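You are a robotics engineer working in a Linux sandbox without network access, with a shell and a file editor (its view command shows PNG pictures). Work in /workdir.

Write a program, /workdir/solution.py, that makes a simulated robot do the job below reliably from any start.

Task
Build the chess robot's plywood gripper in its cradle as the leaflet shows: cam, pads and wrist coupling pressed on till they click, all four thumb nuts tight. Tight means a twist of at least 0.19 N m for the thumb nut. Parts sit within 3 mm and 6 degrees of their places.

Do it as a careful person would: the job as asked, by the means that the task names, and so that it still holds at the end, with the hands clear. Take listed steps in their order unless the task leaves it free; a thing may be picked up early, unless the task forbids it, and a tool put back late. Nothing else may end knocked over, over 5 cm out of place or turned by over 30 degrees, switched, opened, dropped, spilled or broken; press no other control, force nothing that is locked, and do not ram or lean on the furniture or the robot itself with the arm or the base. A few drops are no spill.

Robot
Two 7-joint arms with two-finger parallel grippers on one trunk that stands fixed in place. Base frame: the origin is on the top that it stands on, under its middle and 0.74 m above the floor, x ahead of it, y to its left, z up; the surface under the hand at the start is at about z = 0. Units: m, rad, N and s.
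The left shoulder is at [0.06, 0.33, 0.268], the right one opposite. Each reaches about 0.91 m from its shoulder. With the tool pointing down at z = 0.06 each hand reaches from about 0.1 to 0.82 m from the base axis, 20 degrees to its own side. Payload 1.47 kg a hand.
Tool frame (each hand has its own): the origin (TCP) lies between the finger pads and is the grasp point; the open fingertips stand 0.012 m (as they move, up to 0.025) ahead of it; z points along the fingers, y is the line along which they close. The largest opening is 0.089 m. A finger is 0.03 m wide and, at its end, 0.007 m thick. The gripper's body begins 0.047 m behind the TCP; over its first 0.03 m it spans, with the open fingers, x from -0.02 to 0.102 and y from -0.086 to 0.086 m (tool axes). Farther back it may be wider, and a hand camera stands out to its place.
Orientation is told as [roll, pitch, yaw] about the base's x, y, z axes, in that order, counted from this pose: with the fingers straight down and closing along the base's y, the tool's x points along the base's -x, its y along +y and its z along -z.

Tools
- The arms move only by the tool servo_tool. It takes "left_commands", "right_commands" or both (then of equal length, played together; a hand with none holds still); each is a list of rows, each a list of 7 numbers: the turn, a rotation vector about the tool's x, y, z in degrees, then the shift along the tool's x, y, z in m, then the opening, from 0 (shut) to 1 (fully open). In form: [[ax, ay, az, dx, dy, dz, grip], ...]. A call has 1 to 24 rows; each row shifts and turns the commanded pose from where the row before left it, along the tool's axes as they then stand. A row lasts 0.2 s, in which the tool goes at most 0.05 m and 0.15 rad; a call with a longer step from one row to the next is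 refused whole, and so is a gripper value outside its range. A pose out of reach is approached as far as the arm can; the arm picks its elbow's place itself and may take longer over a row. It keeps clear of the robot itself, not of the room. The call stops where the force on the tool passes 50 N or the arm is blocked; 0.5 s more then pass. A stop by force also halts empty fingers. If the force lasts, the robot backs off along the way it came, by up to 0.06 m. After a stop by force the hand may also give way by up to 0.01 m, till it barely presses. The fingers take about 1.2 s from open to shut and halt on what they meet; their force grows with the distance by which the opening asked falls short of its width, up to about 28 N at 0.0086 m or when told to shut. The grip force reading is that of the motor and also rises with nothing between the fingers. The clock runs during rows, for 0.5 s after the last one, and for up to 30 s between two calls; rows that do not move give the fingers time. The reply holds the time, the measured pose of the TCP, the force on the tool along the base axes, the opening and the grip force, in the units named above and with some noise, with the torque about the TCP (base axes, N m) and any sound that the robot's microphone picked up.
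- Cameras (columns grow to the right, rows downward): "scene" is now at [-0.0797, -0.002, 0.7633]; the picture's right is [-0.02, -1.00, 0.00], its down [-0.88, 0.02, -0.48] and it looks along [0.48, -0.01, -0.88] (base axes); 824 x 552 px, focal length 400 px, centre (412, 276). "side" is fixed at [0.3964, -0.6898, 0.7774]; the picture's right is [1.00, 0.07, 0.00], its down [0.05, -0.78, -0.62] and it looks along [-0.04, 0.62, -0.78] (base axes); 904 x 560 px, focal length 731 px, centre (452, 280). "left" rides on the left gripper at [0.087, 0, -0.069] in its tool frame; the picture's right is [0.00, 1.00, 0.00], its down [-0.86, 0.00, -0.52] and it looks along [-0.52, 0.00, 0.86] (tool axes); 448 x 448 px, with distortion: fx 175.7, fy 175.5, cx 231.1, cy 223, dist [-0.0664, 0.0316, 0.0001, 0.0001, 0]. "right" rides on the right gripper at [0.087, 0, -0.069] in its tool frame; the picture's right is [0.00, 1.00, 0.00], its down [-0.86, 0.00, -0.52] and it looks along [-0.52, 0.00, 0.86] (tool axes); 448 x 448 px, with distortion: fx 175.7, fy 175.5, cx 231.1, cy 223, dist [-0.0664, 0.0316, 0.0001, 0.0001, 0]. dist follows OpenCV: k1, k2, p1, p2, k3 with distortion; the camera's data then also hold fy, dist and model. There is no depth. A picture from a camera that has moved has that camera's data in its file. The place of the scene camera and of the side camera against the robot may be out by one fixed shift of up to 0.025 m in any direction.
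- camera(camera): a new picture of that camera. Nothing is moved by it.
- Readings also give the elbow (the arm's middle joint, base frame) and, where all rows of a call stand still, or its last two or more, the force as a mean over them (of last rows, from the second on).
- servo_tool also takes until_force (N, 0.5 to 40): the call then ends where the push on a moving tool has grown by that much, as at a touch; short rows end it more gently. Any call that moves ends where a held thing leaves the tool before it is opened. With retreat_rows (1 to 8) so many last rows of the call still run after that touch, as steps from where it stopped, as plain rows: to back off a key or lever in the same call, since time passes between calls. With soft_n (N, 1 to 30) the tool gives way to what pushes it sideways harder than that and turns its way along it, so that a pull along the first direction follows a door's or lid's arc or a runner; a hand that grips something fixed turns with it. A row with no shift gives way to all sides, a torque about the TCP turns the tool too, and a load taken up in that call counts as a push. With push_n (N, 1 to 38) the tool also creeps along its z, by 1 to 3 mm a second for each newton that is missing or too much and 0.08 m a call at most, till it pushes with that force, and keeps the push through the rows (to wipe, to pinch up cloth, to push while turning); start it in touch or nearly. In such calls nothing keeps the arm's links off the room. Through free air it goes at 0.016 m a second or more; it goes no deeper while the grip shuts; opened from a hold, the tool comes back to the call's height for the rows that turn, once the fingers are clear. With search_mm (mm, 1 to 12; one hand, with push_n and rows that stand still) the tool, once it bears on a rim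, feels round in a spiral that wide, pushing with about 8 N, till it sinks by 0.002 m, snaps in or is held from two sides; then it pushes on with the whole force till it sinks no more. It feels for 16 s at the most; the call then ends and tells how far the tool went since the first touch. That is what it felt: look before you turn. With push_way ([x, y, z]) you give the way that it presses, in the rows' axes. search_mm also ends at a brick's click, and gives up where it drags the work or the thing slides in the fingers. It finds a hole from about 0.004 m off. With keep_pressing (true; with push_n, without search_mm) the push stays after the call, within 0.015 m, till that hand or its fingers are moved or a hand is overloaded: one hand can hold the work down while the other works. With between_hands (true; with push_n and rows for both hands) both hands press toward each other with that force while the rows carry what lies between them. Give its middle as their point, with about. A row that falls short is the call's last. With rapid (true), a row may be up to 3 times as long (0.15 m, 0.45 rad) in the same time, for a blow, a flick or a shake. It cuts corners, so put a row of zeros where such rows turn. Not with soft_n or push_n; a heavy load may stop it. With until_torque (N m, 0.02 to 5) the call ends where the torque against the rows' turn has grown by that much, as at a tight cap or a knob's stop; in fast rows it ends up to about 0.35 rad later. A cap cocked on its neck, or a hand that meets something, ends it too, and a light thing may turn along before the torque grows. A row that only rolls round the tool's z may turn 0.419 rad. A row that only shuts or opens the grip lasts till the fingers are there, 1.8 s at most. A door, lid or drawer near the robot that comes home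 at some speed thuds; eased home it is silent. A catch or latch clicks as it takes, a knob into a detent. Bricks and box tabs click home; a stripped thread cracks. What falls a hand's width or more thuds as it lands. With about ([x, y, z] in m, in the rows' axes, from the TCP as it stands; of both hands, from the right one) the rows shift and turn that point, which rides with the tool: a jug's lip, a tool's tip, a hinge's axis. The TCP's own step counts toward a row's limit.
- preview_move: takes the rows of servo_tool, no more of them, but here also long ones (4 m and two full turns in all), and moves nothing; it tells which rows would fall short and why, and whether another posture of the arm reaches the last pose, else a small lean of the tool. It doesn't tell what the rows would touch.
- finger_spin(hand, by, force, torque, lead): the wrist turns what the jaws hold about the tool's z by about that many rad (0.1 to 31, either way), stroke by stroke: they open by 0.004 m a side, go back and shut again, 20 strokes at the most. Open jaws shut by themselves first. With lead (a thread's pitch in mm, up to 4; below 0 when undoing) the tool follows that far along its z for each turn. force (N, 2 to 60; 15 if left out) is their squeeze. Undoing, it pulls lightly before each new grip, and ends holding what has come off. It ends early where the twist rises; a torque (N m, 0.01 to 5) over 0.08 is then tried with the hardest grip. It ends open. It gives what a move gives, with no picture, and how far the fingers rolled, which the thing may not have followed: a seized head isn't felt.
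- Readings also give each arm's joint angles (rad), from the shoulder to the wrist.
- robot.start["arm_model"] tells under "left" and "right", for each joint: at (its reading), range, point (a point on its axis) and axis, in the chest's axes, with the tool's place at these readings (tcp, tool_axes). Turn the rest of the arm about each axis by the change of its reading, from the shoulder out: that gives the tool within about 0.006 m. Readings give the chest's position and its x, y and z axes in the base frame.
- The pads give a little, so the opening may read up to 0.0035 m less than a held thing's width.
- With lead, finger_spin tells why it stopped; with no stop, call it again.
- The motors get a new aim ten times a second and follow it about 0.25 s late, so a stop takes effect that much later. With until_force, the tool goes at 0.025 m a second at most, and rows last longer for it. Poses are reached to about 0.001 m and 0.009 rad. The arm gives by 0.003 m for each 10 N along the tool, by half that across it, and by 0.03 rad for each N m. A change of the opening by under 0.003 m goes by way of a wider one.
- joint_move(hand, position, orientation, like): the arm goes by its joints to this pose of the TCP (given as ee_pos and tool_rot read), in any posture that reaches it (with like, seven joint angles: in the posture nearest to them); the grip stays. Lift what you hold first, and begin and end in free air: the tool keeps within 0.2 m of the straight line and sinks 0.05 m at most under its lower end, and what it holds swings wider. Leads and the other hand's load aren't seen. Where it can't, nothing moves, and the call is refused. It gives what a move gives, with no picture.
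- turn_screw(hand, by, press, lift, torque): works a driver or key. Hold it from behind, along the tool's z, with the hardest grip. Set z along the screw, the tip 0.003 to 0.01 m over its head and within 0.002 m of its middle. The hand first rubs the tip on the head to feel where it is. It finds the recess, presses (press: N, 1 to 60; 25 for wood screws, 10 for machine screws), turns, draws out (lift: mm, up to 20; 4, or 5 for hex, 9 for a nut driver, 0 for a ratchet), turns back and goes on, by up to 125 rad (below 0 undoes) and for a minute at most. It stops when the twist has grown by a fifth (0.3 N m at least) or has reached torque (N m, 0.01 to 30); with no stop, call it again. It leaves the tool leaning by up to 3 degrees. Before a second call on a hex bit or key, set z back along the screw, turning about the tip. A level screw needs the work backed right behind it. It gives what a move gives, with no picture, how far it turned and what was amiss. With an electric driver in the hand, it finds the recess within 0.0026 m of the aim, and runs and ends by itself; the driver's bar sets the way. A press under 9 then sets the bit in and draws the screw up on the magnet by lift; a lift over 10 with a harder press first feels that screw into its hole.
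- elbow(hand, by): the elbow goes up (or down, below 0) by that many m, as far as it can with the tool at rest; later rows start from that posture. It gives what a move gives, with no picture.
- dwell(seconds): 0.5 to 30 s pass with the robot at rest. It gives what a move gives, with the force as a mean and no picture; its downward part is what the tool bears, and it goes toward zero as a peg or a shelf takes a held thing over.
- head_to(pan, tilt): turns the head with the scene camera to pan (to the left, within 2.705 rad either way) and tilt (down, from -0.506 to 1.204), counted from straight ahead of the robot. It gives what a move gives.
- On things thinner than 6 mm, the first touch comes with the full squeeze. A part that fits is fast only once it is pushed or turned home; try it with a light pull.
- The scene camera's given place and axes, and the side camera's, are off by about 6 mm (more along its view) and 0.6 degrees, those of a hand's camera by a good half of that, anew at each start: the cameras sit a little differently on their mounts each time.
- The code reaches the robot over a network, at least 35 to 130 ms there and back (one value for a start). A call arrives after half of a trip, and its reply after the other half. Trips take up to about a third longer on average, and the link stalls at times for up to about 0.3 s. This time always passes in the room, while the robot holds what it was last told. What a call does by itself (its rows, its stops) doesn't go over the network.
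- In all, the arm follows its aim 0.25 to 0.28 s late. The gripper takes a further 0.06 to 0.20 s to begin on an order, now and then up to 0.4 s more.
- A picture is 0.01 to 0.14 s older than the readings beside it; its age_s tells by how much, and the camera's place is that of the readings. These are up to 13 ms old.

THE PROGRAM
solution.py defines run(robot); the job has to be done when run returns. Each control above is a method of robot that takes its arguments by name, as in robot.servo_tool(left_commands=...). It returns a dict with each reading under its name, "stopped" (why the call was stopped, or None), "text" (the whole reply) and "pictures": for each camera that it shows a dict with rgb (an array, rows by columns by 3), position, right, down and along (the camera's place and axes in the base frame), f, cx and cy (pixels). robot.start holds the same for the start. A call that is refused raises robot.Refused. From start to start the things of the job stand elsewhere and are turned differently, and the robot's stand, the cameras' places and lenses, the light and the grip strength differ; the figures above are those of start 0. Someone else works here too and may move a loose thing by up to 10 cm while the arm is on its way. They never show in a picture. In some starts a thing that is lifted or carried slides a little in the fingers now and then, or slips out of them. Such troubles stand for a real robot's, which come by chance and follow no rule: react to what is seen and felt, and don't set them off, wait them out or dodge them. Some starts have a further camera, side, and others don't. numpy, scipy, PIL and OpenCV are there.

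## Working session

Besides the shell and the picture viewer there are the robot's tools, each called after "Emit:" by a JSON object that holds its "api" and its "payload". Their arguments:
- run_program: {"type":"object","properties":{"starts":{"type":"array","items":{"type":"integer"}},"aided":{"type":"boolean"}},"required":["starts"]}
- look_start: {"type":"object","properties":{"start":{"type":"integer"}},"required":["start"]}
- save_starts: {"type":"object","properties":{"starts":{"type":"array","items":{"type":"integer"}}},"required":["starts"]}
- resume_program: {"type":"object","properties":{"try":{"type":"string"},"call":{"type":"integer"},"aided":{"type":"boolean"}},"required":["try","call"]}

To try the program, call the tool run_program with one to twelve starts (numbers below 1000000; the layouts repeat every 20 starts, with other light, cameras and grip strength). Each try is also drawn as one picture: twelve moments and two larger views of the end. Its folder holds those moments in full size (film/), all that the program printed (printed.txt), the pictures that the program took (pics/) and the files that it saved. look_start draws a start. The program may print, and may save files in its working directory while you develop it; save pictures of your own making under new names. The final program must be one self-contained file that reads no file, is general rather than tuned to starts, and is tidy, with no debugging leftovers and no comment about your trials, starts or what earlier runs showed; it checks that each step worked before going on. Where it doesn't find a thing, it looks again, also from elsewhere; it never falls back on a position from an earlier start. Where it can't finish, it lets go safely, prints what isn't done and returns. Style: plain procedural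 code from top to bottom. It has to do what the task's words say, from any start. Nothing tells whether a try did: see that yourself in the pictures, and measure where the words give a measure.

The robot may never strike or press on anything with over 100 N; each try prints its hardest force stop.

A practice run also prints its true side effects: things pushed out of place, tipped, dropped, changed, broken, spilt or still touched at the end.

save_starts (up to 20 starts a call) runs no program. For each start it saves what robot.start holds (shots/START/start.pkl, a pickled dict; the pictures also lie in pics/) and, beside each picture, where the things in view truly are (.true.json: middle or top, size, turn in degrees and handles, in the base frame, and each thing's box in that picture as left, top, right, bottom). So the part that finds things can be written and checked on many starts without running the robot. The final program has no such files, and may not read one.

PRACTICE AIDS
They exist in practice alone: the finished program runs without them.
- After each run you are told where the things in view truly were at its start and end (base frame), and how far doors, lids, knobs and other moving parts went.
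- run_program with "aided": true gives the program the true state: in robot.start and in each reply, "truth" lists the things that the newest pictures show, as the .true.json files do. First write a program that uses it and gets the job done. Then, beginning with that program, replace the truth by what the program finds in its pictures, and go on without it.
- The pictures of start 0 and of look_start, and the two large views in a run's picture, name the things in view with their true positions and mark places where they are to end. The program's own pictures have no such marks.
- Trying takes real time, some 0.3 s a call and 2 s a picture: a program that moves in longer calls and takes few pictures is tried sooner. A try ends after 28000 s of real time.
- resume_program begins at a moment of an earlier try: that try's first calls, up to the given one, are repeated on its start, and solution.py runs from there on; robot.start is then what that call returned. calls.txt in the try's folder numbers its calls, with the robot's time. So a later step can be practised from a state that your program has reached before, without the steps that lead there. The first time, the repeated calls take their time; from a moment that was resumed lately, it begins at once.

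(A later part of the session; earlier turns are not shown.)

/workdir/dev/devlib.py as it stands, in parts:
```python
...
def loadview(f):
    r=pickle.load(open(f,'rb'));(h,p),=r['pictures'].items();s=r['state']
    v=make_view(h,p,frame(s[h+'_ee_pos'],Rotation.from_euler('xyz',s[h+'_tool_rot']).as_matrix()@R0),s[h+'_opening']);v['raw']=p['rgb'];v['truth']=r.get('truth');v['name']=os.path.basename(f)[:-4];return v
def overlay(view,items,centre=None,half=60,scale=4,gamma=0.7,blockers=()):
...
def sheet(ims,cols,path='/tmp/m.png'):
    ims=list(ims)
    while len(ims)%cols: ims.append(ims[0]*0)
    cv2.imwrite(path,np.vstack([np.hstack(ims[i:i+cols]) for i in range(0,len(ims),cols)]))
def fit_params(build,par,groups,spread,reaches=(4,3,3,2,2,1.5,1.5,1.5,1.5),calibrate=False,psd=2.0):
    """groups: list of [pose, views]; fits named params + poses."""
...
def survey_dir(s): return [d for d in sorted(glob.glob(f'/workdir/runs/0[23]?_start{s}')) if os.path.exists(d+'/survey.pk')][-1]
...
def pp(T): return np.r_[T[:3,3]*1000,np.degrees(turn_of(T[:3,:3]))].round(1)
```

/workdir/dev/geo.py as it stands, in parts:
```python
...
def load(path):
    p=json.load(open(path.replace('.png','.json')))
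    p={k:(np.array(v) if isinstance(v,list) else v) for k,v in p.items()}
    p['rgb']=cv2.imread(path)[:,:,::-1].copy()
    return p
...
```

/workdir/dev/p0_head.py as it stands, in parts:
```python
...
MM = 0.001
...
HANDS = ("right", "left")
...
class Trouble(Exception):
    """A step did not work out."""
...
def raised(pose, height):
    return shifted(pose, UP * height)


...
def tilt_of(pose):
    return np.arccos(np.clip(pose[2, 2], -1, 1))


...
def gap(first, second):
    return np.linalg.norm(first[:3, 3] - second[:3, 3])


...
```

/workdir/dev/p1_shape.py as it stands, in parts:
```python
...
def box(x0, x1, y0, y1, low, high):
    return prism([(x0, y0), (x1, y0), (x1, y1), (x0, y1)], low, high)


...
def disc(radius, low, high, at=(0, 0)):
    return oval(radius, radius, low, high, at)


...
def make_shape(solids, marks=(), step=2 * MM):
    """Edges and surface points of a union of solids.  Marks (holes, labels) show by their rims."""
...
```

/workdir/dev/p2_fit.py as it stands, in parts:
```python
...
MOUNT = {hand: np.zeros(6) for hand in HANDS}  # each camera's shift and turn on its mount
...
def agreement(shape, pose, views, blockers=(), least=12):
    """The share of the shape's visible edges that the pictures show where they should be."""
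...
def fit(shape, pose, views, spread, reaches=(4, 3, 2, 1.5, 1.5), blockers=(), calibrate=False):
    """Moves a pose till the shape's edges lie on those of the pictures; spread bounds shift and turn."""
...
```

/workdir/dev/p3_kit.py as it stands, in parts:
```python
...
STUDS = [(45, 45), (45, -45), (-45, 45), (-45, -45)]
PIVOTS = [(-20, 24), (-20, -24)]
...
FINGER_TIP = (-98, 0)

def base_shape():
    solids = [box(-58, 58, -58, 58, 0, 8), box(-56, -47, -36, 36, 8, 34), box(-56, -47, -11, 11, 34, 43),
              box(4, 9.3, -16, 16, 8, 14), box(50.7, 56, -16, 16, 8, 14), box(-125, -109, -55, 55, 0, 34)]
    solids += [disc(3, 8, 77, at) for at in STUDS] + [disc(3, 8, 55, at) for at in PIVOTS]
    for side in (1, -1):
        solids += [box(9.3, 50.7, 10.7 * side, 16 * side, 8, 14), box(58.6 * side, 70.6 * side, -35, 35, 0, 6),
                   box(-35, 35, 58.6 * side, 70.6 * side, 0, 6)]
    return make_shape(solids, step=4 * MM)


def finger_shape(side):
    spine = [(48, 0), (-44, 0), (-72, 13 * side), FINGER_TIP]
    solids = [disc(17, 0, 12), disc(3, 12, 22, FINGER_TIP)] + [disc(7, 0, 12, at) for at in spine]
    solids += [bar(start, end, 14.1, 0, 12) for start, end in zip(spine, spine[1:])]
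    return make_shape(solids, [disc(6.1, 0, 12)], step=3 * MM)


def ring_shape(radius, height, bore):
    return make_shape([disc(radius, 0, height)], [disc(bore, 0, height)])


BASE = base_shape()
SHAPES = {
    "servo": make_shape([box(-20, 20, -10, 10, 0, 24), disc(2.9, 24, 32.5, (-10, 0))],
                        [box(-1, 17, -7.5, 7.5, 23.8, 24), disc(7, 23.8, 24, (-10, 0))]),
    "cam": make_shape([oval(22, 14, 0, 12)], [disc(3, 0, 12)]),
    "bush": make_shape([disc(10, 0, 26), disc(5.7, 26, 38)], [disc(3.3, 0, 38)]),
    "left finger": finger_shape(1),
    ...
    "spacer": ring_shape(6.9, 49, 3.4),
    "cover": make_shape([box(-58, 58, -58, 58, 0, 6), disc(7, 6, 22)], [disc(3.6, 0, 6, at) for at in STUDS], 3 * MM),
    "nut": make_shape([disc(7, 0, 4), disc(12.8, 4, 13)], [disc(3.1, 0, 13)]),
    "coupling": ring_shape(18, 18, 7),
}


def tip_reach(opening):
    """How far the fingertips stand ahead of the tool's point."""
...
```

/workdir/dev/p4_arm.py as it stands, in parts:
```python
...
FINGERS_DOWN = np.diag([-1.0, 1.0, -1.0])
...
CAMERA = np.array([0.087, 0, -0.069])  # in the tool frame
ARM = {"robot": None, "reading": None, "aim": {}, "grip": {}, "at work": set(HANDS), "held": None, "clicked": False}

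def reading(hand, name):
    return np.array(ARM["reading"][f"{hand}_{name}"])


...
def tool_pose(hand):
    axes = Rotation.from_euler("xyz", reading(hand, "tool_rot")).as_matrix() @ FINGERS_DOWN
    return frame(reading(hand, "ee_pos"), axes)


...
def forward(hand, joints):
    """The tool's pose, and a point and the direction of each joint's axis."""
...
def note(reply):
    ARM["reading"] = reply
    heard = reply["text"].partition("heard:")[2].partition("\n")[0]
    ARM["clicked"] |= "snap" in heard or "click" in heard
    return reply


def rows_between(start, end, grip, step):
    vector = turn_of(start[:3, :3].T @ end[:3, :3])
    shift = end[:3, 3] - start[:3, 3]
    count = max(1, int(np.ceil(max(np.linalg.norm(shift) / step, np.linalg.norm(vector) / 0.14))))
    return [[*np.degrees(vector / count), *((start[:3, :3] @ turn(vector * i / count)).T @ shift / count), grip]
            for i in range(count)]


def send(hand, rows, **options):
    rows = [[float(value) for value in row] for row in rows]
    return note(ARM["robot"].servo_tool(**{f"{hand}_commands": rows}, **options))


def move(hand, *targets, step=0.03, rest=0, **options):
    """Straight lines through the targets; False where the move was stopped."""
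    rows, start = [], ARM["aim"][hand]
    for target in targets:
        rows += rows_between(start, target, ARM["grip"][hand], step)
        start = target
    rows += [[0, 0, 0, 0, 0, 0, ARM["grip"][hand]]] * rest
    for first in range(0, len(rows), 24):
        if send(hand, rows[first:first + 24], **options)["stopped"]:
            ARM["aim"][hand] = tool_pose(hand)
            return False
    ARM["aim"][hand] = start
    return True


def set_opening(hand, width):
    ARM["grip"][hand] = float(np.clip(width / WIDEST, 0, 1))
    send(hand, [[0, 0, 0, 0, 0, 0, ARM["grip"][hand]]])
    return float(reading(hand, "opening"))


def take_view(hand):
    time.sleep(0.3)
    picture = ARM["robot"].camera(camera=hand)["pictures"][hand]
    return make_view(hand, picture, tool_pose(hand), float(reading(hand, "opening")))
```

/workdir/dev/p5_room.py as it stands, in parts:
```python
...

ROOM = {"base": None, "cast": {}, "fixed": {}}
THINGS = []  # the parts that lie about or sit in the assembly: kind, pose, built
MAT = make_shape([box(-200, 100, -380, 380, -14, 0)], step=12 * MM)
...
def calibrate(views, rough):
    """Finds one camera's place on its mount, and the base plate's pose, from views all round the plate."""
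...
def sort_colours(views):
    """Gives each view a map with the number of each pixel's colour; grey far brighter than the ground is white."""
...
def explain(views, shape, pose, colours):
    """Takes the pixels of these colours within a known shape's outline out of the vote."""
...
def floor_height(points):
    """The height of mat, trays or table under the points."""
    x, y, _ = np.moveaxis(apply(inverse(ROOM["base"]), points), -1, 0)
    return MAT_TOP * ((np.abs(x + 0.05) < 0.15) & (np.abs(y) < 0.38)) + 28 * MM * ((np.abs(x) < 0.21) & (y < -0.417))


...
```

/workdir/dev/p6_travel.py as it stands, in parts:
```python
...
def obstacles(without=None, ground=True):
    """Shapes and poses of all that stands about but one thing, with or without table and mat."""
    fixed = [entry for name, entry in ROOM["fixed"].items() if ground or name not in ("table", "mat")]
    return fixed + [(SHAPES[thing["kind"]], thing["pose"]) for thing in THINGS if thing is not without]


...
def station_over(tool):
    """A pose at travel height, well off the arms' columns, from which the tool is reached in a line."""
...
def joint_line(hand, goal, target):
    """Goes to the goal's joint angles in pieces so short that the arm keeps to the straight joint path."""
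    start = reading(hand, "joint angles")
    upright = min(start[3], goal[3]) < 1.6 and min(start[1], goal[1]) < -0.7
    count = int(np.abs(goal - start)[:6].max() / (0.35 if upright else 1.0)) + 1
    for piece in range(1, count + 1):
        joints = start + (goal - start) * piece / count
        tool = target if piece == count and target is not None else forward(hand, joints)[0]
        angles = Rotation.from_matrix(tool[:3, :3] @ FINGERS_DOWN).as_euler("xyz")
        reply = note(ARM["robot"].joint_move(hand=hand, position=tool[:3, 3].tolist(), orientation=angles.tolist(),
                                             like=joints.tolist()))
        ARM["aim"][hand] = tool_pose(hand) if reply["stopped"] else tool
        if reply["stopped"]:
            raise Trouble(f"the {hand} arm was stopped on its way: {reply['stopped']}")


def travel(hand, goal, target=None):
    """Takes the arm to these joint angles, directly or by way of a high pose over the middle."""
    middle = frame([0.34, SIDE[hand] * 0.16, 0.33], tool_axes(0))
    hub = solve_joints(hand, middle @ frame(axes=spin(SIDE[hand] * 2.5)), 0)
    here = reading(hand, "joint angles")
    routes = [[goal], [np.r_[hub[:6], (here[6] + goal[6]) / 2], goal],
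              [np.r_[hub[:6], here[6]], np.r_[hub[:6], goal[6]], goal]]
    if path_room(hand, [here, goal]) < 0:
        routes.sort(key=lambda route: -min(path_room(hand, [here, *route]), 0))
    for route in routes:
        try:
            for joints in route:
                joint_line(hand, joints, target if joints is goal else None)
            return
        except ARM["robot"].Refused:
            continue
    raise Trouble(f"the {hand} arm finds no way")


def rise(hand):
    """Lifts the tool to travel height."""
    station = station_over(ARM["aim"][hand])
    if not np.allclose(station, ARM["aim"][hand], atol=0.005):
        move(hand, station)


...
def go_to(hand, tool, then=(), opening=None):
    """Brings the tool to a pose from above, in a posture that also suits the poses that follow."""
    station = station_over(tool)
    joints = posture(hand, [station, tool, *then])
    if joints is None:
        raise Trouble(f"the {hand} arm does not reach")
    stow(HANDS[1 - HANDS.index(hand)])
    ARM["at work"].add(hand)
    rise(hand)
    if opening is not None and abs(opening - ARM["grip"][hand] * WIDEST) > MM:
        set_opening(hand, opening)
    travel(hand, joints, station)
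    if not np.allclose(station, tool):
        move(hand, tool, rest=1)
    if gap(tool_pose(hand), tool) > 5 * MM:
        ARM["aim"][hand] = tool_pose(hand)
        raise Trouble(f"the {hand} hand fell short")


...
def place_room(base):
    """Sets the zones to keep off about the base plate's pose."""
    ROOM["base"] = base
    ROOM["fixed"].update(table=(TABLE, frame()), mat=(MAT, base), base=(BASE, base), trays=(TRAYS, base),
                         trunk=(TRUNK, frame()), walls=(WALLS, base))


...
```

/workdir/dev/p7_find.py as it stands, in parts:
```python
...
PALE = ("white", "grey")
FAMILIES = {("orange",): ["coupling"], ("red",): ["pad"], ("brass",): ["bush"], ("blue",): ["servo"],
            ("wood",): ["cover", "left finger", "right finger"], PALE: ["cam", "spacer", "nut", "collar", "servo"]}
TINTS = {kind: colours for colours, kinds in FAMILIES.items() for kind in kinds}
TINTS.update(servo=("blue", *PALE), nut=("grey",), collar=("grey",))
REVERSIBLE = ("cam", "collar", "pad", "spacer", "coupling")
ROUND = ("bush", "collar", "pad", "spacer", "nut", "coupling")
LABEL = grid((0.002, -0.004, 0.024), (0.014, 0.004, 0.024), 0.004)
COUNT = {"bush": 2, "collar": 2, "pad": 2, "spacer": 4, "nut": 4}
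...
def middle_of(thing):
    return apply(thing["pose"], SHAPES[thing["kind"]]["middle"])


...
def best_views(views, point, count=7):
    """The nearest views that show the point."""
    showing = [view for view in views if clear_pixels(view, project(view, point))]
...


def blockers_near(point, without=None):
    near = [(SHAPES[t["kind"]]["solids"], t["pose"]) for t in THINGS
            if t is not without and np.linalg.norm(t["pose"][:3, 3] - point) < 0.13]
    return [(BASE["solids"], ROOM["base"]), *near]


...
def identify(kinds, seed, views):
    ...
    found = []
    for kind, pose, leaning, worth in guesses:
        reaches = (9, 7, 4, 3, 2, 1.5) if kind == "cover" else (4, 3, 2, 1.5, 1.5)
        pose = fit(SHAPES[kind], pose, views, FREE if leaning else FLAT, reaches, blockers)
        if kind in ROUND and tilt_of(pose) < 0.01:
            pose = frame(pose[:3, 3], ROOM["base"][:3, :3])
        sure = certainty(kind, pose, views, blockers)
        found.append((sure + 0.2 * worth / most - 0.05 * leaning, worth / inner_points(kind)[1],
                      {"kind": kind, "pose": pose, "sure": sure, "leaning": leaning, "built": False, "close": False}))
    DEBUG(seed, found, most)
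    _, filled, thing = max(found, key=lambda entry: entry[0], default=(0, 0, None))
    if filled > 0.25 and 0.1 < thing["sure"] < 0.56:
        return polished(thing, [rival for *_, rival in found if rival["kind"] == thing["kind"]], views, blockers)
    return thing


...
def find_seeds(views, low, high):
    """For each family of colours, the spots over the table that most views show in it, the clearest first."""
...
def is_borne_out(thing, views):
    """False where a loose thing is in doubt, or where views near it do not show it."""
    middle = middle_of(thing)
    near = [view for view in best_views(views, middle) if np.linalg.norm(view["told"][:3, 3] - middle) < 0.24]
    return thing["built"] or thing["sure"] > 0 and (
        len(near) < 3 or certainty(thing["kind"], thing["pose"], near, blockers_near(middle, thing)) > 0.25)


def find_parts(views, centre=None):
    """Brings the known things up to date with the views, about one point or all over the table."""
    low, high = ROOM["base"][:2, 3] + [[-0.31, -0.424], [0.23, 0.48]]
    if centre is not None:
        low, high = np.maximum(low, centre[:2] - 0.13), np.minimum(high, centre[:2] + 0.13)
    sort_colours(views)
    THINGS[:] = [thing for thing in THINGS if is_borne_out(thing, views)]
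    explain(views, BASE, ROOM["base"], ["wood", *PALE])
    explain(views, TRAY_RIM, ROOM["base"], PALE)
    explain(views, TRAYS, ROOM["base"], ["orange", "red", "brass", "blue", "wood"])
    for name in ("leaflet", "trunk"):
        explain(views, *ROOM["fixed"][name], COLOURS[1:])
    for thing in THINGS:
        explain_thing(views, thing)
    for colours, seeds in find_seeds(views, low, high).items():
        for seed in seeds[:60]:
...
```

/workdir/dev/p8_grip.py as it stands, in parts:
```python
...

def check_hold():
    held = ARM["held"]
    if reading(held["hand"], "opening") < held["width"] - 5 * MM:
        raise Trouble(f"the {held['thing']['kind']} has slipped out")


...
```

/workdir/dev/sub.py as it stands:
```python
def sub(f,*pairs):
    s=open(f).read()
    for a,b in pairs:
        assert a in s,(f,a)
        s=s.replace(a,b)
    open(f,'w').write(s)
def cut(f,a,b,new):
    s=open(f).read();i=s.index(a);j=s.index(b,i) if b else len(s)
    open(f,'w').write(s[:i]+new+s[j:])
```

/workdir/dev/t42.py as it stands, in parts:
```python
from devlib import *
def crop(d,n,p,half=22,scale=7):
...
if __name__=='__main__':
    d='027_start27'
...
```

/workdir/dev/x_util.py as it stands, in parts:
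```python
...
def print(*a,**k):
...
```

```bash
cd /workdir/dev
python - <<'EOF'
import pickle,glob,collections
S=collections.defaultdict(collections.Counter)
for f in glob.glob('/workdir/runs/027_start0/v*.pkl')+glob.glob('/workdir/runs/027_start28/v*.pkl'):
    for t in pickle.load(open(f,'rb'))['truth'] or []:
        if t['tilt']==0: S[t['name']][(tuple(t['size']),tuple(t['foot_top_z']))]+=1
for k,v in S.items(): print(k,v.most_common(4))
EOF
cat > t43.py <<'EOF'
from devlib import *
import devlib
def raised_base(dz):
    s=[box(-58,58,-58,58,0,8+dz),box(-56,-47,-36,36,8+dz,34+dz),box(-56,-47,-11,11,34+dz,43+dz),box(4,9.3,-16,16,8+dz,14+dz),box(50.7,56,-16,16,8+dz,14+dz),box(-125,-109,-55,55,0,34+dz)]
    s+=[disc(3,8+dz,77+dz,at) for at in STUDS]+[disc(3,8+dz,55+dz,at) for at in PIVOTS]
    for side in (1,-1): s+=[box(9.3,50.7,10.7*side,16*side,8+dz,14+dz),box(58.6*side,70.6*side,-35,35,0,6+dz),box(-35,35,58.6*side,70.6*side,0,6+dz)]
    return make_shape(s,step=4*MM)
for s in (20,27,28,31):
    d=survey_dir(s);o=pickle.load(open(d+'/survey.pk','rb'));th,R=pickle.load(open(f'found/{s}.pk','rb'))
    W={h:[[loadview(d+'/v%03d.pkl'%n) for n in ns] for ns in o[h][2:]] for h in HANDS}
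    for dz in (0,1):
        devlib.BASE=raised_base(dz);V=[];ag=[]
        for h in HANDS:
            c,v=W[h];b=calibrate(c+[v[0],v[5]],o['rough']);V+=c+v;ag.append(agreement(devlib.BASE,b,c))
            b2=fit(devlib.BASE,b,c+v,[3*MM,3*MM,3*MM,1e-5,1e-5,.02],(2,1.5,1.5,1.5),calibrate=False);ag.append(b2[2,3]*1000)
        place_room(b);THINGS[:]=th;Z={}
        for t in th:
            if tilt_of(t['pose'])<0.05:
                m=middle_of(t);p=fit(SHAPES[t['kind']],t['pose'],best_views(V,m),[3*MM,3*MM,3*MM,1e-5,1e-5,.1],(3,2,1.5,1.5),blockers_near(m,t))
                Z.setdefault(t['kind'][-6:],[]).append(round((p[2,3]-floor_height(m))*1000,1))
        print(s,dz,np.round(ag,2),{k:float(np.round(np.median(v),1)) for k,v in sorted(Z.items())})
EOF
OMP_NUM_THREADS=1 python t43.py
```

```text
servo motor [(((0.02, 0.04, 0.034), (0.023, 0.057)), 247), (((0.02, 0.04, 0.034), (0.0, 0.034)), 82), (((0.02, 0.04, 0.034), (0.014, 0.048)), 7), (((0.02, 0.04, 0.034), (0.033, 0.068)), 1)]
pivot bush [(((0.02, 0.02, 0.039), (0.023, 0.062)), 420), (((0.02, 0.02, 0.039), (0.014, 0.053)), 189), (((0.02, 0.02, 0.039), (0.0, 0.039)), 75), (((0.02, 0.02, 0.039), (0.078, 0.116)), 1)]
plywood finger [(((0.037, 0.16, 0.023), (0.049, 0.072)), 388), (((0.037, 0.16, 0.023), (0.014, 0.037)), 213), (((0.037, 0.16, 0.023), (0.0, 0.023)), 83), (((0.037, 0.16, 0.023), (0.075, 0.099)), 2)]
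collar [(((0.02, 0.02, 0.009), (0.062, 0.071)), 342), (((0.02, 0.02, 0.009), (0.014, 0.023)), 341), (((0.02, 0.02, 0.009), (0.075, 0.084)), 2), (((0.02, 0.02, 0.009), (0.076, 0.085)), 1)]
spacer [(((0.014, 0.014, 0.049), (0.014, 0.063)), 730), (((0.014, 0.014, 0.049), (0.023, 0.072)), 372), (((0.014, 0.014, 0.049), (0.0, 0.049)), 101), (((0.014, 0.014, 0.049), (0.098, 0.147)), 3)]
cover plate [(((0.116, 0.116, 0.023), (0.014, 0.037)), 283), (((0.116, 0.116, 0.023), (0.072, 0.095)), 59), (((0.116, 0.116, 0.023), (0.097, 0.121)), 2)]
oval cam [(((0.028, 0.044, 0.012), (0.05, 0.062)), 229), (((0.028, 0.044, 0.012), (0.014, 0.026)), 108), (((0.028, 0.044, 0.012), (0.062, 0.074)), 1), (((0.028, 0.044, 0.012), (0.064, 0.076)), 1)]
grip pad [(((0.018, 0.018, 0.014), (0.014, 0.028)), 289), (((0.018, 0.018, 0.014), (0.061, 0.075)), 275), (((0.018, 0.018, 0.014), (0.077, 0.091)), 2)]
thumb nut [(((0.026, 0.026, 0.013), (0.014, 0.027)), 297), (((0.026, 0.026, 0.013), (0.084, 0.097)), 43)]
20 0 [ 0.67 13.9   0.67 14.13] {'bush': -0.8, 'cam': -0.3, 'collar': -0.5, 'cover': -0.1, 'finger': -0.4, 'nut': -1.4, 'pad': -0.6, 'servo': 0.9, 'spacer': -0.9, 'upling': -0.8}
20 1 [ 0.65 13.78  0.69 13.98] {'bush': 0.0, 'cam': 0.3, 'collar': 0.2, 'cover': 0.6, 'finger': 0.4, 'nut': -0.8, 'pad': 0.2, 'servo': 1.4, 'spacer': -0.5, 'upling': -0.4}
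27 0 [ 0.75 14.11  0.71 14.32] {'bush': -0.6, 'cam': -0.5, 'collar': -0.4, 'cover': -0.6, 'finger': 0.2, 'nut': -0.9, 'pad': -0.4, 'servo': 0.5, 'spacer': -1.2, 'upling': -0.8}
27 1 [ 0.74 13.94  0.74 14.17] {'bush': 0.3, 'cam': 0.3, 'collar': 0.5, 'cover': 0.4, 'finger': 0.9, 'nut': -0.2, 'pad': 0.3, 'servo': 1.5, 'spacer': -0.6, 'upling': 0.1}
28 0 [ 0.68 14.51  0.72 14.13] {'bush': -1.2, 'cam': -0.9, 'collar': -0.4, 'cover': -0.4, 'finger': -1.5, 'nut': -1.4, 'pad': -0.9, 'servo': 0.2, 'spacer': -0.6, 'upling': -1.0}
28 1 [ 0.55 14.76  0.73 13.97] {'bush': -0.6, 'cam': 0.0, 'collar': 0.2, 'cover': 1.4, 'finger': -0.6, 'nut': 0.8, 'pad': -0.1, 'servo': 0.8, 'spacer': 0.9, 'upling': 1.1}
31 0 [ 0.71 14.    0.64 14.11] {'bush': -1.0, 'cam': -0.6, 'collar': -0.8, 'cover': -0.7, 'finger': -0.8, 'nut': -1.0, 'pad': -0.8, 'servo': 0.1, 'spacer': -1.2, 'upling': -0.9}
31 1 [ 0.72 13.8   0.66 13.99] {'bush': -0.2, 'cam': -0.2, 'collar': -0.4, 'cover': 0.1, 'finger': 0.0, 'nut': -0.4, 'pad': -0.2, 'servo': 0.9, 'spacer': -0.8, 'upling': -0.2}
```

```bash
cd /workdir/dev; cat > t44.py <<'EOF'
from devlib import *
import devlib
def B(p):
    pl=9
    s=[box(-58,58,-58,58,0,pl),box(p['wx0'],p['wx1'],-p['wy'],p['wy'],pl,p['wall']),box(p['wx0'],p['wx1'],-p['cy'],p['cy'],p['wall'],p['cen']),box(4,9.3,-16,16,pl,p['pock']),box(50.7,56,-16,16,pl,p['pock']),box(p['ax0'],p['ax1'],-55,55,0,p['anvil'])]
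    s+=[disc(3,pl,p['stud'],at) for at in STUDS]+[disc(3,pl,p['pin'],at) for at in PIVOTS]
    for side in (1,-1): s+=[box(9.3,50.7,10.7*side,16*side,pl,p['pock']),box(p['b0']*side,p['b1']*side,-35,35,0,p['block']),box(-35,35,p['b0']*side,p['b1']*side,0,p['block'])]
    return make_shape(s,step=4*MM)
P=dict(wall=35,cen=44,pock=15,anvil=35,stud=78,pin=56,block=7,wx0=-56,wx1=-47,wy=36,cy=11,ax0=-125,ax1=-109,b0=58.6,b1=70.6)
def SV(p): return make_shape([box(-20,20,-10,10,0,p['h']),disc(p['br'],p['h'],p['bh'],(p['sx'],0)),disc(2.9,p['bh'],p['top'],(p['sx'],0))],[box(p['l0'],p['l1'],-p['lw'],p['lw'],p['h']-.2,p['h'])])
for s in (20,27,31,33):
    d=survey_dir(s);o=pickle.load(open(d+'/survey.pk','rb'));th,R=pickle.load(open(f'found/{s}.pk','rb'))
    devlib.BASE=B(P);V=[]
    for h in HANDS:
        c,v=[[loadview(d+'/v%03d.pkl'%n) for n in ns] for ns in o[h][2:]];b=calibrate(c+[v[0],v[5]],o['rough']);V+=c+v
        if h=='right': fit_params(B,P,[[b,c+[v[0],v[5]]]],[3*MM,3*MM,1e-6,1e-5,1e-5,.02],(2,1.5,1.5,1.5),calibrate=True)
    t=[t for t in th if t['kind']=='servo'][0]
    if tilt_of(t['pose'])<.05: fit_params(SV,dict(h=25,br=7,bh=27,top=34,sx=-10,l0=-1,l1=17,lw=7.5),[[t['pose'],best_views(V,middle_of(t))]],[3*MM,3*MM,1e-6,1e-5,1e-5,.1],(2,1.5,1.5,1.5))
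EOF
OMP_NUM_THREADS=1 python t44.py
cat > t45.py <<'EOF'
from t42 import *
ims=[crop('027_start0',n,p,half=45,scale=3.4) for n,p in ((37,[.177,.181,.02]),(38,[.177,.181,.02]),(39,[.45,-.023,.05]),(40,[.45,-.023,.04]),(43,[.44,-.023,.06]),(55,[.44,-.023,.06]))]
ims+=[crop('027_start28',n,p,half=45,scale=3.4) for n,p in ((43,[.505,.397,.02]),(44,[.505,.397,.02]))]
sheet(ims,4)
EOF
python t45.py
```

```text
{'wall': 34.09, 'cen': 43.08, 'pock': 13.93, 'anvil': 34.15, 'stud': 77.28, 'pin': 55.36, 'block': 6.34, 'wx0': -56.04, 'wx1': -46.91, 'wy': 35.83, 'cy': 10.77, 'ax0': -125.3, 'ax1': -108.68, 'b0': 59.11, 'b1': 70.85}
  pose [421.5633 -24.1324  13.9974] [ 0.     -0.      0.0132] agree 0.675
{'h': 24.78, 'br': 6.9, 'bh': 25.64, 'top': 34.11, 'sx': -9.67, 'l0': -1.23, 'l1': 17.54, 'lw': 8.06}
  pose [178.0166 180.3018   0.029 ] [ 0.      0.     84.8261] agree 0.649
{'wall': 34.52, 'cen': 43.61, 'pock': 14.21, 'anvil': 34.59, 'stud': 77.04, 'pin': 55.08, 'block': 6.67, 'wx0': -55.94, 'wx1': -47.02, 'wy': 35.9, 'cy': 10.76, 'ax0': -125.1, 'ax1': -108.89, 'b0': 58.91, 'b1': 70.72}
  pose [420.5501 -24.1271  13.9975] [ 0.     -0.      0.0871] agree 0.762
{'h': 25.13, 'br': 6.99, 'bh': 26.14, 'top': 33.99, 'sx': -10.04, 'l0': -1.4, 'l1': 17.1, 'lw': 7.96}
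  pose [541.4676 231.2265   0.0261] [ -0.      -0.     108.8674] agree 0.609
{'wall': 34.36, 'cen': 43.44, 'pock': 14.27, 'anvil': 34.45, 'stud': 77.08, 'pin': 55.12, 'block': 6.67, 'wx0': -55.94, 'wx1': -47.11, 'wy': 35.83, 'cy': 10.69, 'ax0': -125.26, 'ax1': -108.88, 'b0': 58.97, 'b1': 70.76}
  pose [420.7155 -23.5489  13.9985] [-0.     -0.      0.1243] agree 0.733
{'h': 24.43, 'br': 7.18, 'bh': 25.59, 'top': 32.88, 'sx': -9.39, 'l0': -1.26, 'l1': 17.73, 'lw': 8.19}
  pose [202.1296   8.392    0.0022] [  -0.        0.     -107.3964] agree 0.572
{'wall': 34.45, 'cen': 43.57, 'pock': 14.35, 'anvil': 34.47, 'stud': 77.12, 'pin': 54.74, 'block': 6.51, 'wx0': -55.93, 'wx1': -47.12, 'wy': 35.83, 'cy': 10.65, 'ax0': -125.07, 'ax1': -108.94, 'b0': 58.91, 'b1': 70.69}
  pose [421.0622 -24.1758  13.9971] [ 0.     -0.      0.0017] agree 0.78
{'h': 24.66, 'br': 7.14, 'bh': 25.6, 'top': 33.65, 'sx': -9.96, 'l0': -1.75, 'l1': 16.88, 'lw': 7.98}
  pose [495.1843 338.8161  14.0018] [ -0.     -0.    123.487] agree 0.608
```

View /tmp/m.png

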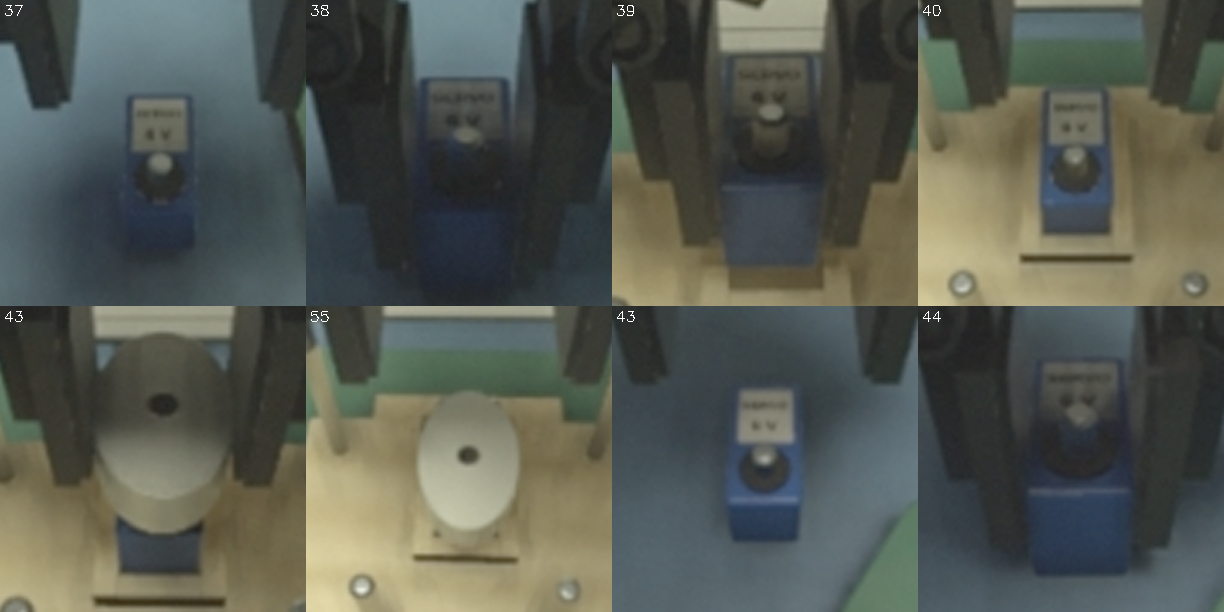

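```bash
cd /workdir/dev; grep -n "" /workdir/runs/027_start27/log.txt | awk '$2>=421 && $2<=645 || $2>=876 && $2<=932' | cut -c1-260; cat > t46.py <<'EOF'
from t42 import *
d='027_start27'
ims=[crop(d,n,[.271,-.225,.03],half=45,scale=3.4) for n in (62,63,64,65)]+[crop(d,n,[.19,.231,.01],half=60,scale=2.55) for n in (120,121,125,126)]
sheet(ims,4)
for n in (62,120): print([(t['name'],t['centre'],t['tilt']) for t in pickle.load(open(f'/workdir/runs/{d}/v{n:03d}.pkl','rb'))['truth']])
EOF
python t46.py
```

```text
68: 421.1   71 refit bush [ 0.   0.4  0.4 -0.6 -0.1 -0. ] 0.41 0.53 60
69: 421.1   71 truth [('pivot bush', [291.0, 349.0, 33.0], -74.0, 0), ('pivot bush', [401.0, 0.0, 42.0], -83.0, 0)] seat [400.4  -0.7  22.   -0.   -0.    0.1]
70: 421.1   71 ==== step 4 bush calls 284
71: 421.1  120 resettle bush right part [290.  348.   14.   -0.   -0.    0.1] tool [ 286.4  348.    45.5 -178.2   -0.1  -25. ] in tool [  -5.2    0.    31.3 -178.2    0.   -25.1] place [ 274.3 -224.9   45.5    0.1 -164.     0. ] drop 0.0 0.016
72: 460.7  120 refit bush [ 0.3  0.3  0.   0.  -0.   0. ] 0.71 0.78 61
73: 465.5  120 closed 0.0192 0.02 [-1.3 -0.9 -1.3 -0.2  0.  -0.1]
74: 479.3  120 set down [-0.1  0.1 -0.8  0.1 -0.1  0.3] ["stopped in row 2 (right hand): the force on the tool changed by as much as was asked; the commanded pose now lies on the row's line, as far along as the tool got"]
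75: 523.2  121 look round bush left [ 0.271  -0.2248  0.03  ] [62, 63, 64, 65, 66]
76: 644.4  131 found bush [ 268.4 -225.3   12.9   -0.2   -0.6  -34.2] tilt 1 0.65
77: 644.4  135 fit bush left part [ 268.4 -225.3   12.9   -0.2   -0.6  -34.2] tool [ 268.1 -225.    53.9    6.5  179.4   -0.6] seat tool [400.4 -48.7  63.  -23.6 178.4  -0. ] 0.016
148: 876.1  143 refit collar [ 0.2  0.4  1.1 -0.2  0.2  0. ] 0.5 0.71 119
149: 876.1  143 truth [('collar', [401.0, -47.0, 66.0], -95.0, 0), ('collar', [401.0, 1.0, 66.0], 56.0, 0)] seat [400.4 -48.7  60.5  -0.   -0.    0.1]
150: 876.1  143 ==== step 9 pad calls 570
151: 876.1  145 fit pad right part [189.  229.5  -0.   -0.   -0.    0.1] tool [189.  229.5  27.9 127.2 127.4   0. ] seat tool [302.4  -0.9  88.   46.4 173.9   0. ] 0.016
152: 899.5  146 refit pad [ 0.4  1.1 -0.  -0.  -0.  -0.1] 0.45 0.8 120
153: 903.2  146 PRINT Trying again, as the fingers met something beside the pad.
154: 930.7  147 look round pad right [0.1894 0.2306 0.02  ] [121, 122, 123, 124]
155: 930.7  148 found pad [189.4 230.3  -0.   -0.   -0.    0.1] tilt 0 0.88
156: 930.7  149 fit pad right part [189.4 230.3  -0.   -0.   -0.    0.1] tool [189.4 230.3  27.9 127.2 127.4   0. ] seat tool [302.4  -0.9  88.   46.4 173.9   0. ] 0.016
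[('servo motor', [0.451, -0.024, 0.04], 0), ('pivot bush', [0.269, -0.225, 0.033], 0), ('plywood finger', [0.407, 0.183, 0.026], 0), ('collar', [0.469, 0.324, 0.019], 0), ('pivot bush', [0.401, 0.0, 0.042], 0), ('plywood finger', [0.386, 0.1, 0.026], 0), ('collar', [0.472, 0.398, 0.005], 0), ('spacer', [0.376, -0.419, 0.025], 0), ('spacer', [0.187, -0.126, 0.025], 0), ('spacer', [0.171, -0.233, 0.025], 0), ('spacer', [0.282, -0.043, 0.039], 0), ('cover plate', [0.445, -0.224, 0.026], 0), ('oval cam', [0.441, -0.024, 0.056], 0), ('grip pad', [0.19, 0.231, 0.007], 180), ('grip pad', [0.331, 0.255, 0.021], 0), ('thumb nut', [0.333, -0.175, 0.021], 0)]
[('servo motor', [0.451, -0.023, 0.04], 0), ('pivot bush', [0.401, -0.047, 0.042], 0), ('plywood finger', [0.377, 0.004, 0.061], 0), ('collar', [0.401, -0.047, 0.066], 0), ('pivot bush', [0.401, 0.0, 0.042], 0), ('plywood finger', [0.377, -0.048, 0.061], 0), ('collar', [0.401, 0.001, 0.066], 0), ('spacer', [0.376, -0.419, 0.025], 0), ('spacer', [0.187, -0.126, 0.025], 0), ('spacer', [0.171, -0.233, 0.025], 0), ('spacer', [0.282, -0.043, 0.039], 0), ('cover plate', [0.445, -0.224, 0.026], 0), ('oval cam', [0.441, -0.024, 0.056], 0), ('grip pad', [0.19, 0.231, 0.007], 180), ('grip pad', [0.331, 0.255, 0.021], 0), ('thumb nut', [0.333, -0.175, 0.021], 0)]
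```

View /tmp/m.png

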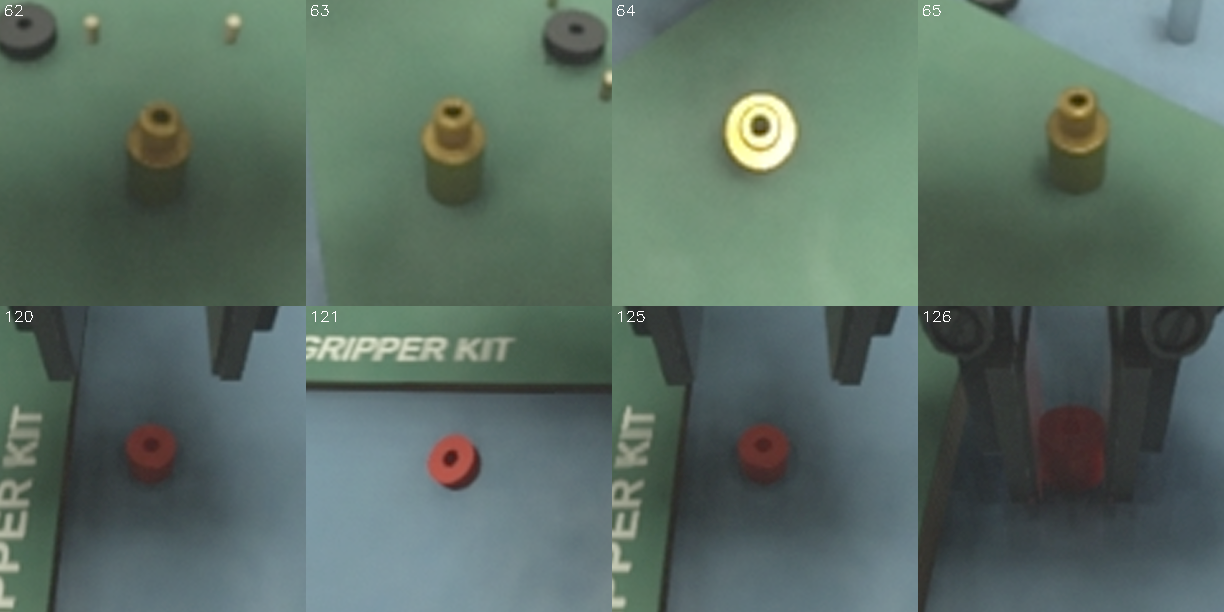

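```bash
cd /workdir/dev; cat >> devlib.py <<'EOF'
def LOG(*a): print(*a)
def DEBUG(*a): pass
def load_state(d,tag):
    o=pickle.load(open(f'/workdir/runs/{d}/state_{tag}.pk','rb'));THINGS[:]=o['THINGS'];ROOM.update(o['ROOM']);ARM.update(o['ARM'])
    for h in HANDS: MOUNT[h][:]=o['MOUNT'][h]
    class Rb: start=o['start']
    ARM['robot']=Rb;ARM['reading']=Rb.start;return o
def LV(d,n):
    v=loadview(f'/workdir/runs/{d}/v{n:03d}.pkl');v['n']=n;return v
PAL=np.array([(60,60,60),(0,128,255),(0,0,255),(0,255,255),(255,0,0),(100,170,200),(255,0,255),(255,255,255),(0,90,0)],np.uint8)
def colour_crop(v,p,half=45,scale=3.4):
    w=dict(v);w['raw']=PAL[v['colours']][...,::-1].copy();return overlay(w,[],centre=p,half=half,scale=scale,gamma=1)
EOF
cat > t47.py <<'EOF'
from devlib import *
import devlib
d='027_start27';load_state(d,'04');V=[LV(d,n) for n in range(62,67)]
for t in THINGS:
    if t['kind']=='bush' and not t['built']: t['sure']=0
def D(seed,found,most):
    if seed is not None: print(seed,[(t['kind'],round(t['sure'],2),round(f,2),pp(t['pose'])) for _,f,t in found])
devlib.DEBUG=D
p=np.array([.269,-.225,.03]);sort_colours(V);ims=[colour_crop(v,p) for v in V]
print(find_seeds(V,p[:2]-.05,p[:2]+.05)[('brass',)][:3])
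find_parts(V,p);sheet(ims+[colour_crop(v,p) for v in V],5)
EOF
python t47.py
```

```text
[[ 0.267 -0.227  0.046]]
[ 0.267 -0.227  0.046] []
```

View /tmp/m.png

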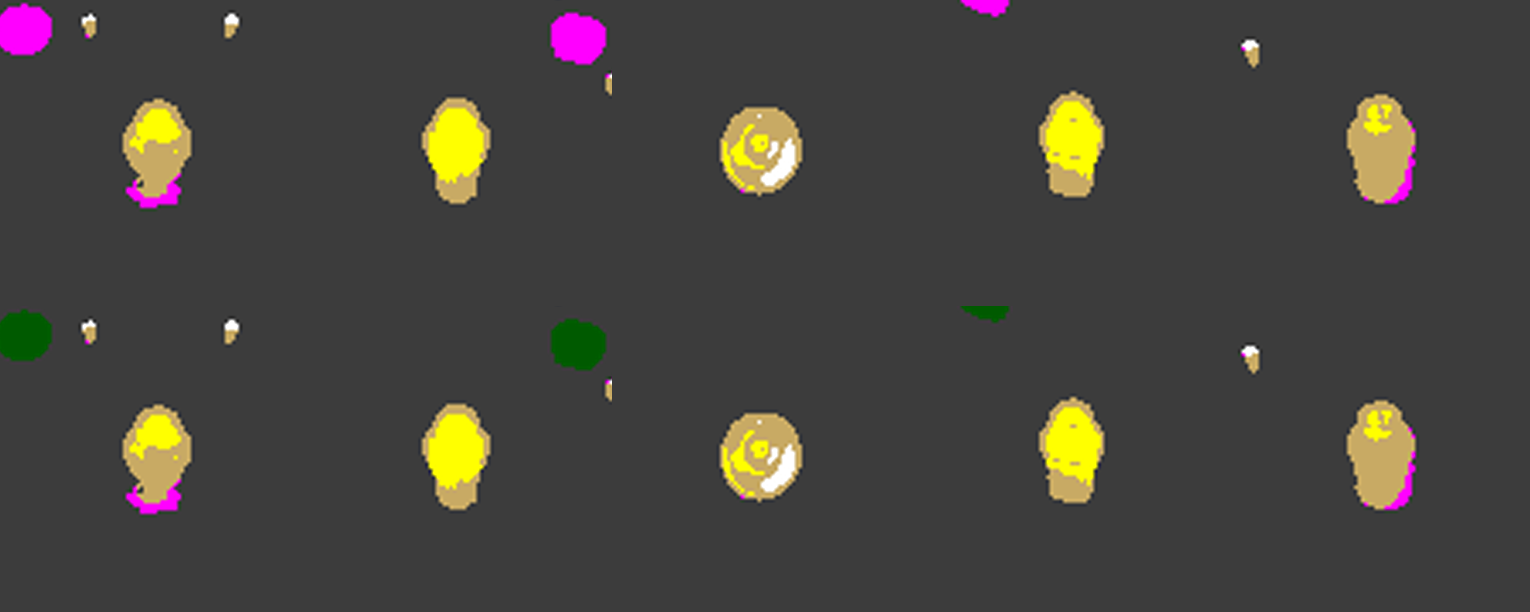

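```bash
cd /workdir/dev; mkdir -p old1; cp p[0-9]*.py old1/; python - <<'EOF'
from sub import *
# ---- kit
cut('p3_kit.py','def base_shape():','def finger_shape','''def plate_shape():
    solids = [box(-58, 58, -58, 58, 0, 9), box(-56, -47, -36, 36, 9, 35), box(-56, -47, -11, 11, 35, 44),
              box(4, 9.3, -16, 16, 9, 15), box(50.7, 56, -16, 16, 9, 15),
              box(9.3, 50.7, 10.7, 16, 9, 15), box(9.3, 50.7, -16, -10.7, 9, 15)]
    return make_shape(solids + [disc(3, 9, 78, at) for at in STUDS] + [disc(3, 9, 56, at) for at in PIVOTS], step=4 * MM)


def cradle_shape():
    solids = [box(-125, -109, -55, 55, 0, 35)]
    for side in (1, -1):
        solids += [box(58.9 * side, 70.7 * side, -35, 35, 0, 7), box(-35, 35, 58.9 * side, 70.7 * side, 0, 7)]
    return make_shape(solids, step=4 * MM)


''')
sub('p3_kit.py',('disc(3, 12, 22, FINGER_TIP)','disc(3, 12, 22.5, FINGER_TIP)'),
('''BASE = base_shape()
SHAPES = {
    "servo": make_shape([box(-20, 20, -10, 10, 0, 24), disc(2.9, 24, 32.5, (-10, 0))],
                        [box(-1, 17, -7.5, 7.5, 23.8, 24), disc(7, 23.8, 24, (-10, 0))]),''','''SHAPES = {
    "plate": plate_shape(),
    "servo": make_shape([box(-20, 20, -10, 10, 0, 25), disc(7, 25, 26, (-10, 0)), disc(2.9, 26, 34, (-10, 0))],
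                        [box(-1.4, 17.2, -8, 8, 24.8, 25)]),'''),
('disc(5.7, 26, 38)], [disc(3.3, 0, 38)]','disc(5.7, 26, 38.5)], [disc(3.3, 0, 38.5)]'),('disc(7, 6, 22)]','disc(7, 6, 22.5)]'),
('''    "coupling": ring_shape(18, 18, 7),
}
''','''    "coupling": ring_shape(18, 18, 7),
}
CRADLE = cradle_shape()
BASE = make_shape(SHAPES["plate"]["solids"] + CRADLE["solids"], step=4 * MM)
'''))
# ---- arm
sub('p4_arm.py',('"aim": {}, ',''),
('''    ARM["clicked"] |= "snap" in heard or "click" in heard
''','''    ARM["clicked"] |= "snap" in heard or "click" in heard
    if ARM["held"] and "left the tool" in (reply.get("stopped") or ""):
        ARM["held"]["lost"] = True
'''))
cut('p4_arm.py','def move(','def set_opening','''def move(hand, target, step=0.049, rest=0, **options):
    """A straight line in as few rows as may be, since each adds to the error; False where it was stopped."""
    rows = rows_between(tool_pose(hand), target, ARM["grip"][hand], step) + still(hand, rest)
    return not any(send(hand, rows[first:first + 24], **options)["stopped"] for first in range(0, len(rows), 24))


def move_up(hand, height, **options):
    return move(hand, raised(tool_pose(hand), height), **options)


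def move_joints(hand, tool, like):
    angles = Rotation.from_matrix(tool[:3, :3] @ FINGERS_DOWN).as_euler("xyz")
    reply = note(ARM["robot"].joint_move(hand=hand, position=tool[:3, 3].tolist(), orientation=angles.tolist(),
                                         like=like.tolist()))
    if reply["stopped"]:
        raise Trouble(f"the {hand} arm was stopped on its way")


def move_exactly(hand, tool):
    """A short move through free air, by the joints, which is the more exact way."""
    try:
        move_joints(hand, tool, reading(hand, "joint angles"))
    except ARM["robot"].Refused:
        move(hand, tool, rest=1)


''')
sub('p4_arm.py',('''def send(hand''','''def still(hand, count):
    return [[0, 0, 0, 0, 0, 0, ARM["grip"][hand]]] * count


def send(hand'''),('send(hand, [[0, 0, 0, 0, 0, 0, ARM["grip"][hand]]])','send(hand, still(hand, 1))'))
# ---- travel
cut('p6_travel.py','        angles = Rotation.from_matrix(tool','def travel(','''        move_joints(hand, tool, joints)


''')
sub('p6_travel.py',('''        tool = target if piece == count and target is not None else forward(hand, joints)[0]
        move_joints(hand, tool, joints)''','''        move_joints(hand, target if piece == count and target is not None else forward(hand, joints)[0], joints)'''),
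('''    station = station_over(ARM["aim"][hand])
    if not np.allclose(station, ARM["aim"][hand], atol=0.005):
        move(hand, station)
''','''    for _ in range(3):
        station = station_over(tool_pose(hand))
        if gap(station, tool_pose(hand)) < 5 * MM or move(hand, station):
            return
        check_hold()
    raise Trouble(f"the {hand} hand is stuck")
'''),
('''    if gap(tool_pose(hand), tool) > 5 * MM:
        ARM["aim"][hand] = tool_pose(hand)
''','''    check_hold()
    if gap(tool_pose(hand), tool) > 6 * MM:
'''),
('base=(BASE, base)','cradle=(CRADLE, base)'),
('''    ROOM["base"] = base
''','''    ROOM["base"] = base
    THINGS[:] = [{"kind": "plate", "pose": base, "seat": base, "step": 0, "sure": 1.0}]
'''),
('''    return fixed + [(SHAPES''','''    return fixed + ROOM["felt"] + [(SHAPES'''))
sub('p5_room.py',('"fixed": {}}','"fixed": {}, "felt": []}'),('kind, pose, built','kind, pose, how sure, and step if built'))
sub('p4_arm.py',('''def take_view''','''def is_holding():
    held = ARM["held"]
    return bool(held) and not held["lost"] and reading(held["hand"], "opening") > held["width"] - 5 * MM


def check_hold():
    if ARM["held"] and not is_holding():
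        raise Trouble(f"the {ARM['held']['thing']['kind']} has slipped out")


def held_pose():
    return tool_pose(ARM["held"]["hand"]) @ ARM["held"]["in tool"]


def take_view'''))
# ---- finder
sub('p7_find.py',('''("brass",): ["bush"], ("blue",): ["servo"],
            ("wood",): ["cover", "left finger", "right finger"], PALE''','''("blue",): ["servo"], ("brass",): ["bush"],
            ("wood",): ["cover", "left finger", "right finger", "bush"], PALE'''),
('nut=("grey",), collar=("grey",))','nut=("grey",), collar=("grey",), bush=("brass", "wood"), plate=("wood",))'),
('0.024), (0.014, 0.004, 0.024)','0.025), (0.014, 0.004, 0.025)'),
('np.linalg.norm(t["pose"][:3, 3] - point) < 0.13]','np.linalg.norm(middle_of(t) - point) < SHAPES[t["kind"]]["radius"] + 0.1]'),
('[(BASE["solids"], ROOM["base"]), *near]','[(CRADLE["solids"], ROOM["base"]), *near]'),
('"built": False, ',''),('thing["built"] or thing["sure"] > 0','"step" in thing or thing["sure"] > 0'),
('explain(views, BASE, ROOM["base"]','explain(views, CRADLE, ROOM["base"]'))
EOF
grep -n '"aim"\|"built"' p[0-7]*.py
```

```text
(no output)
```

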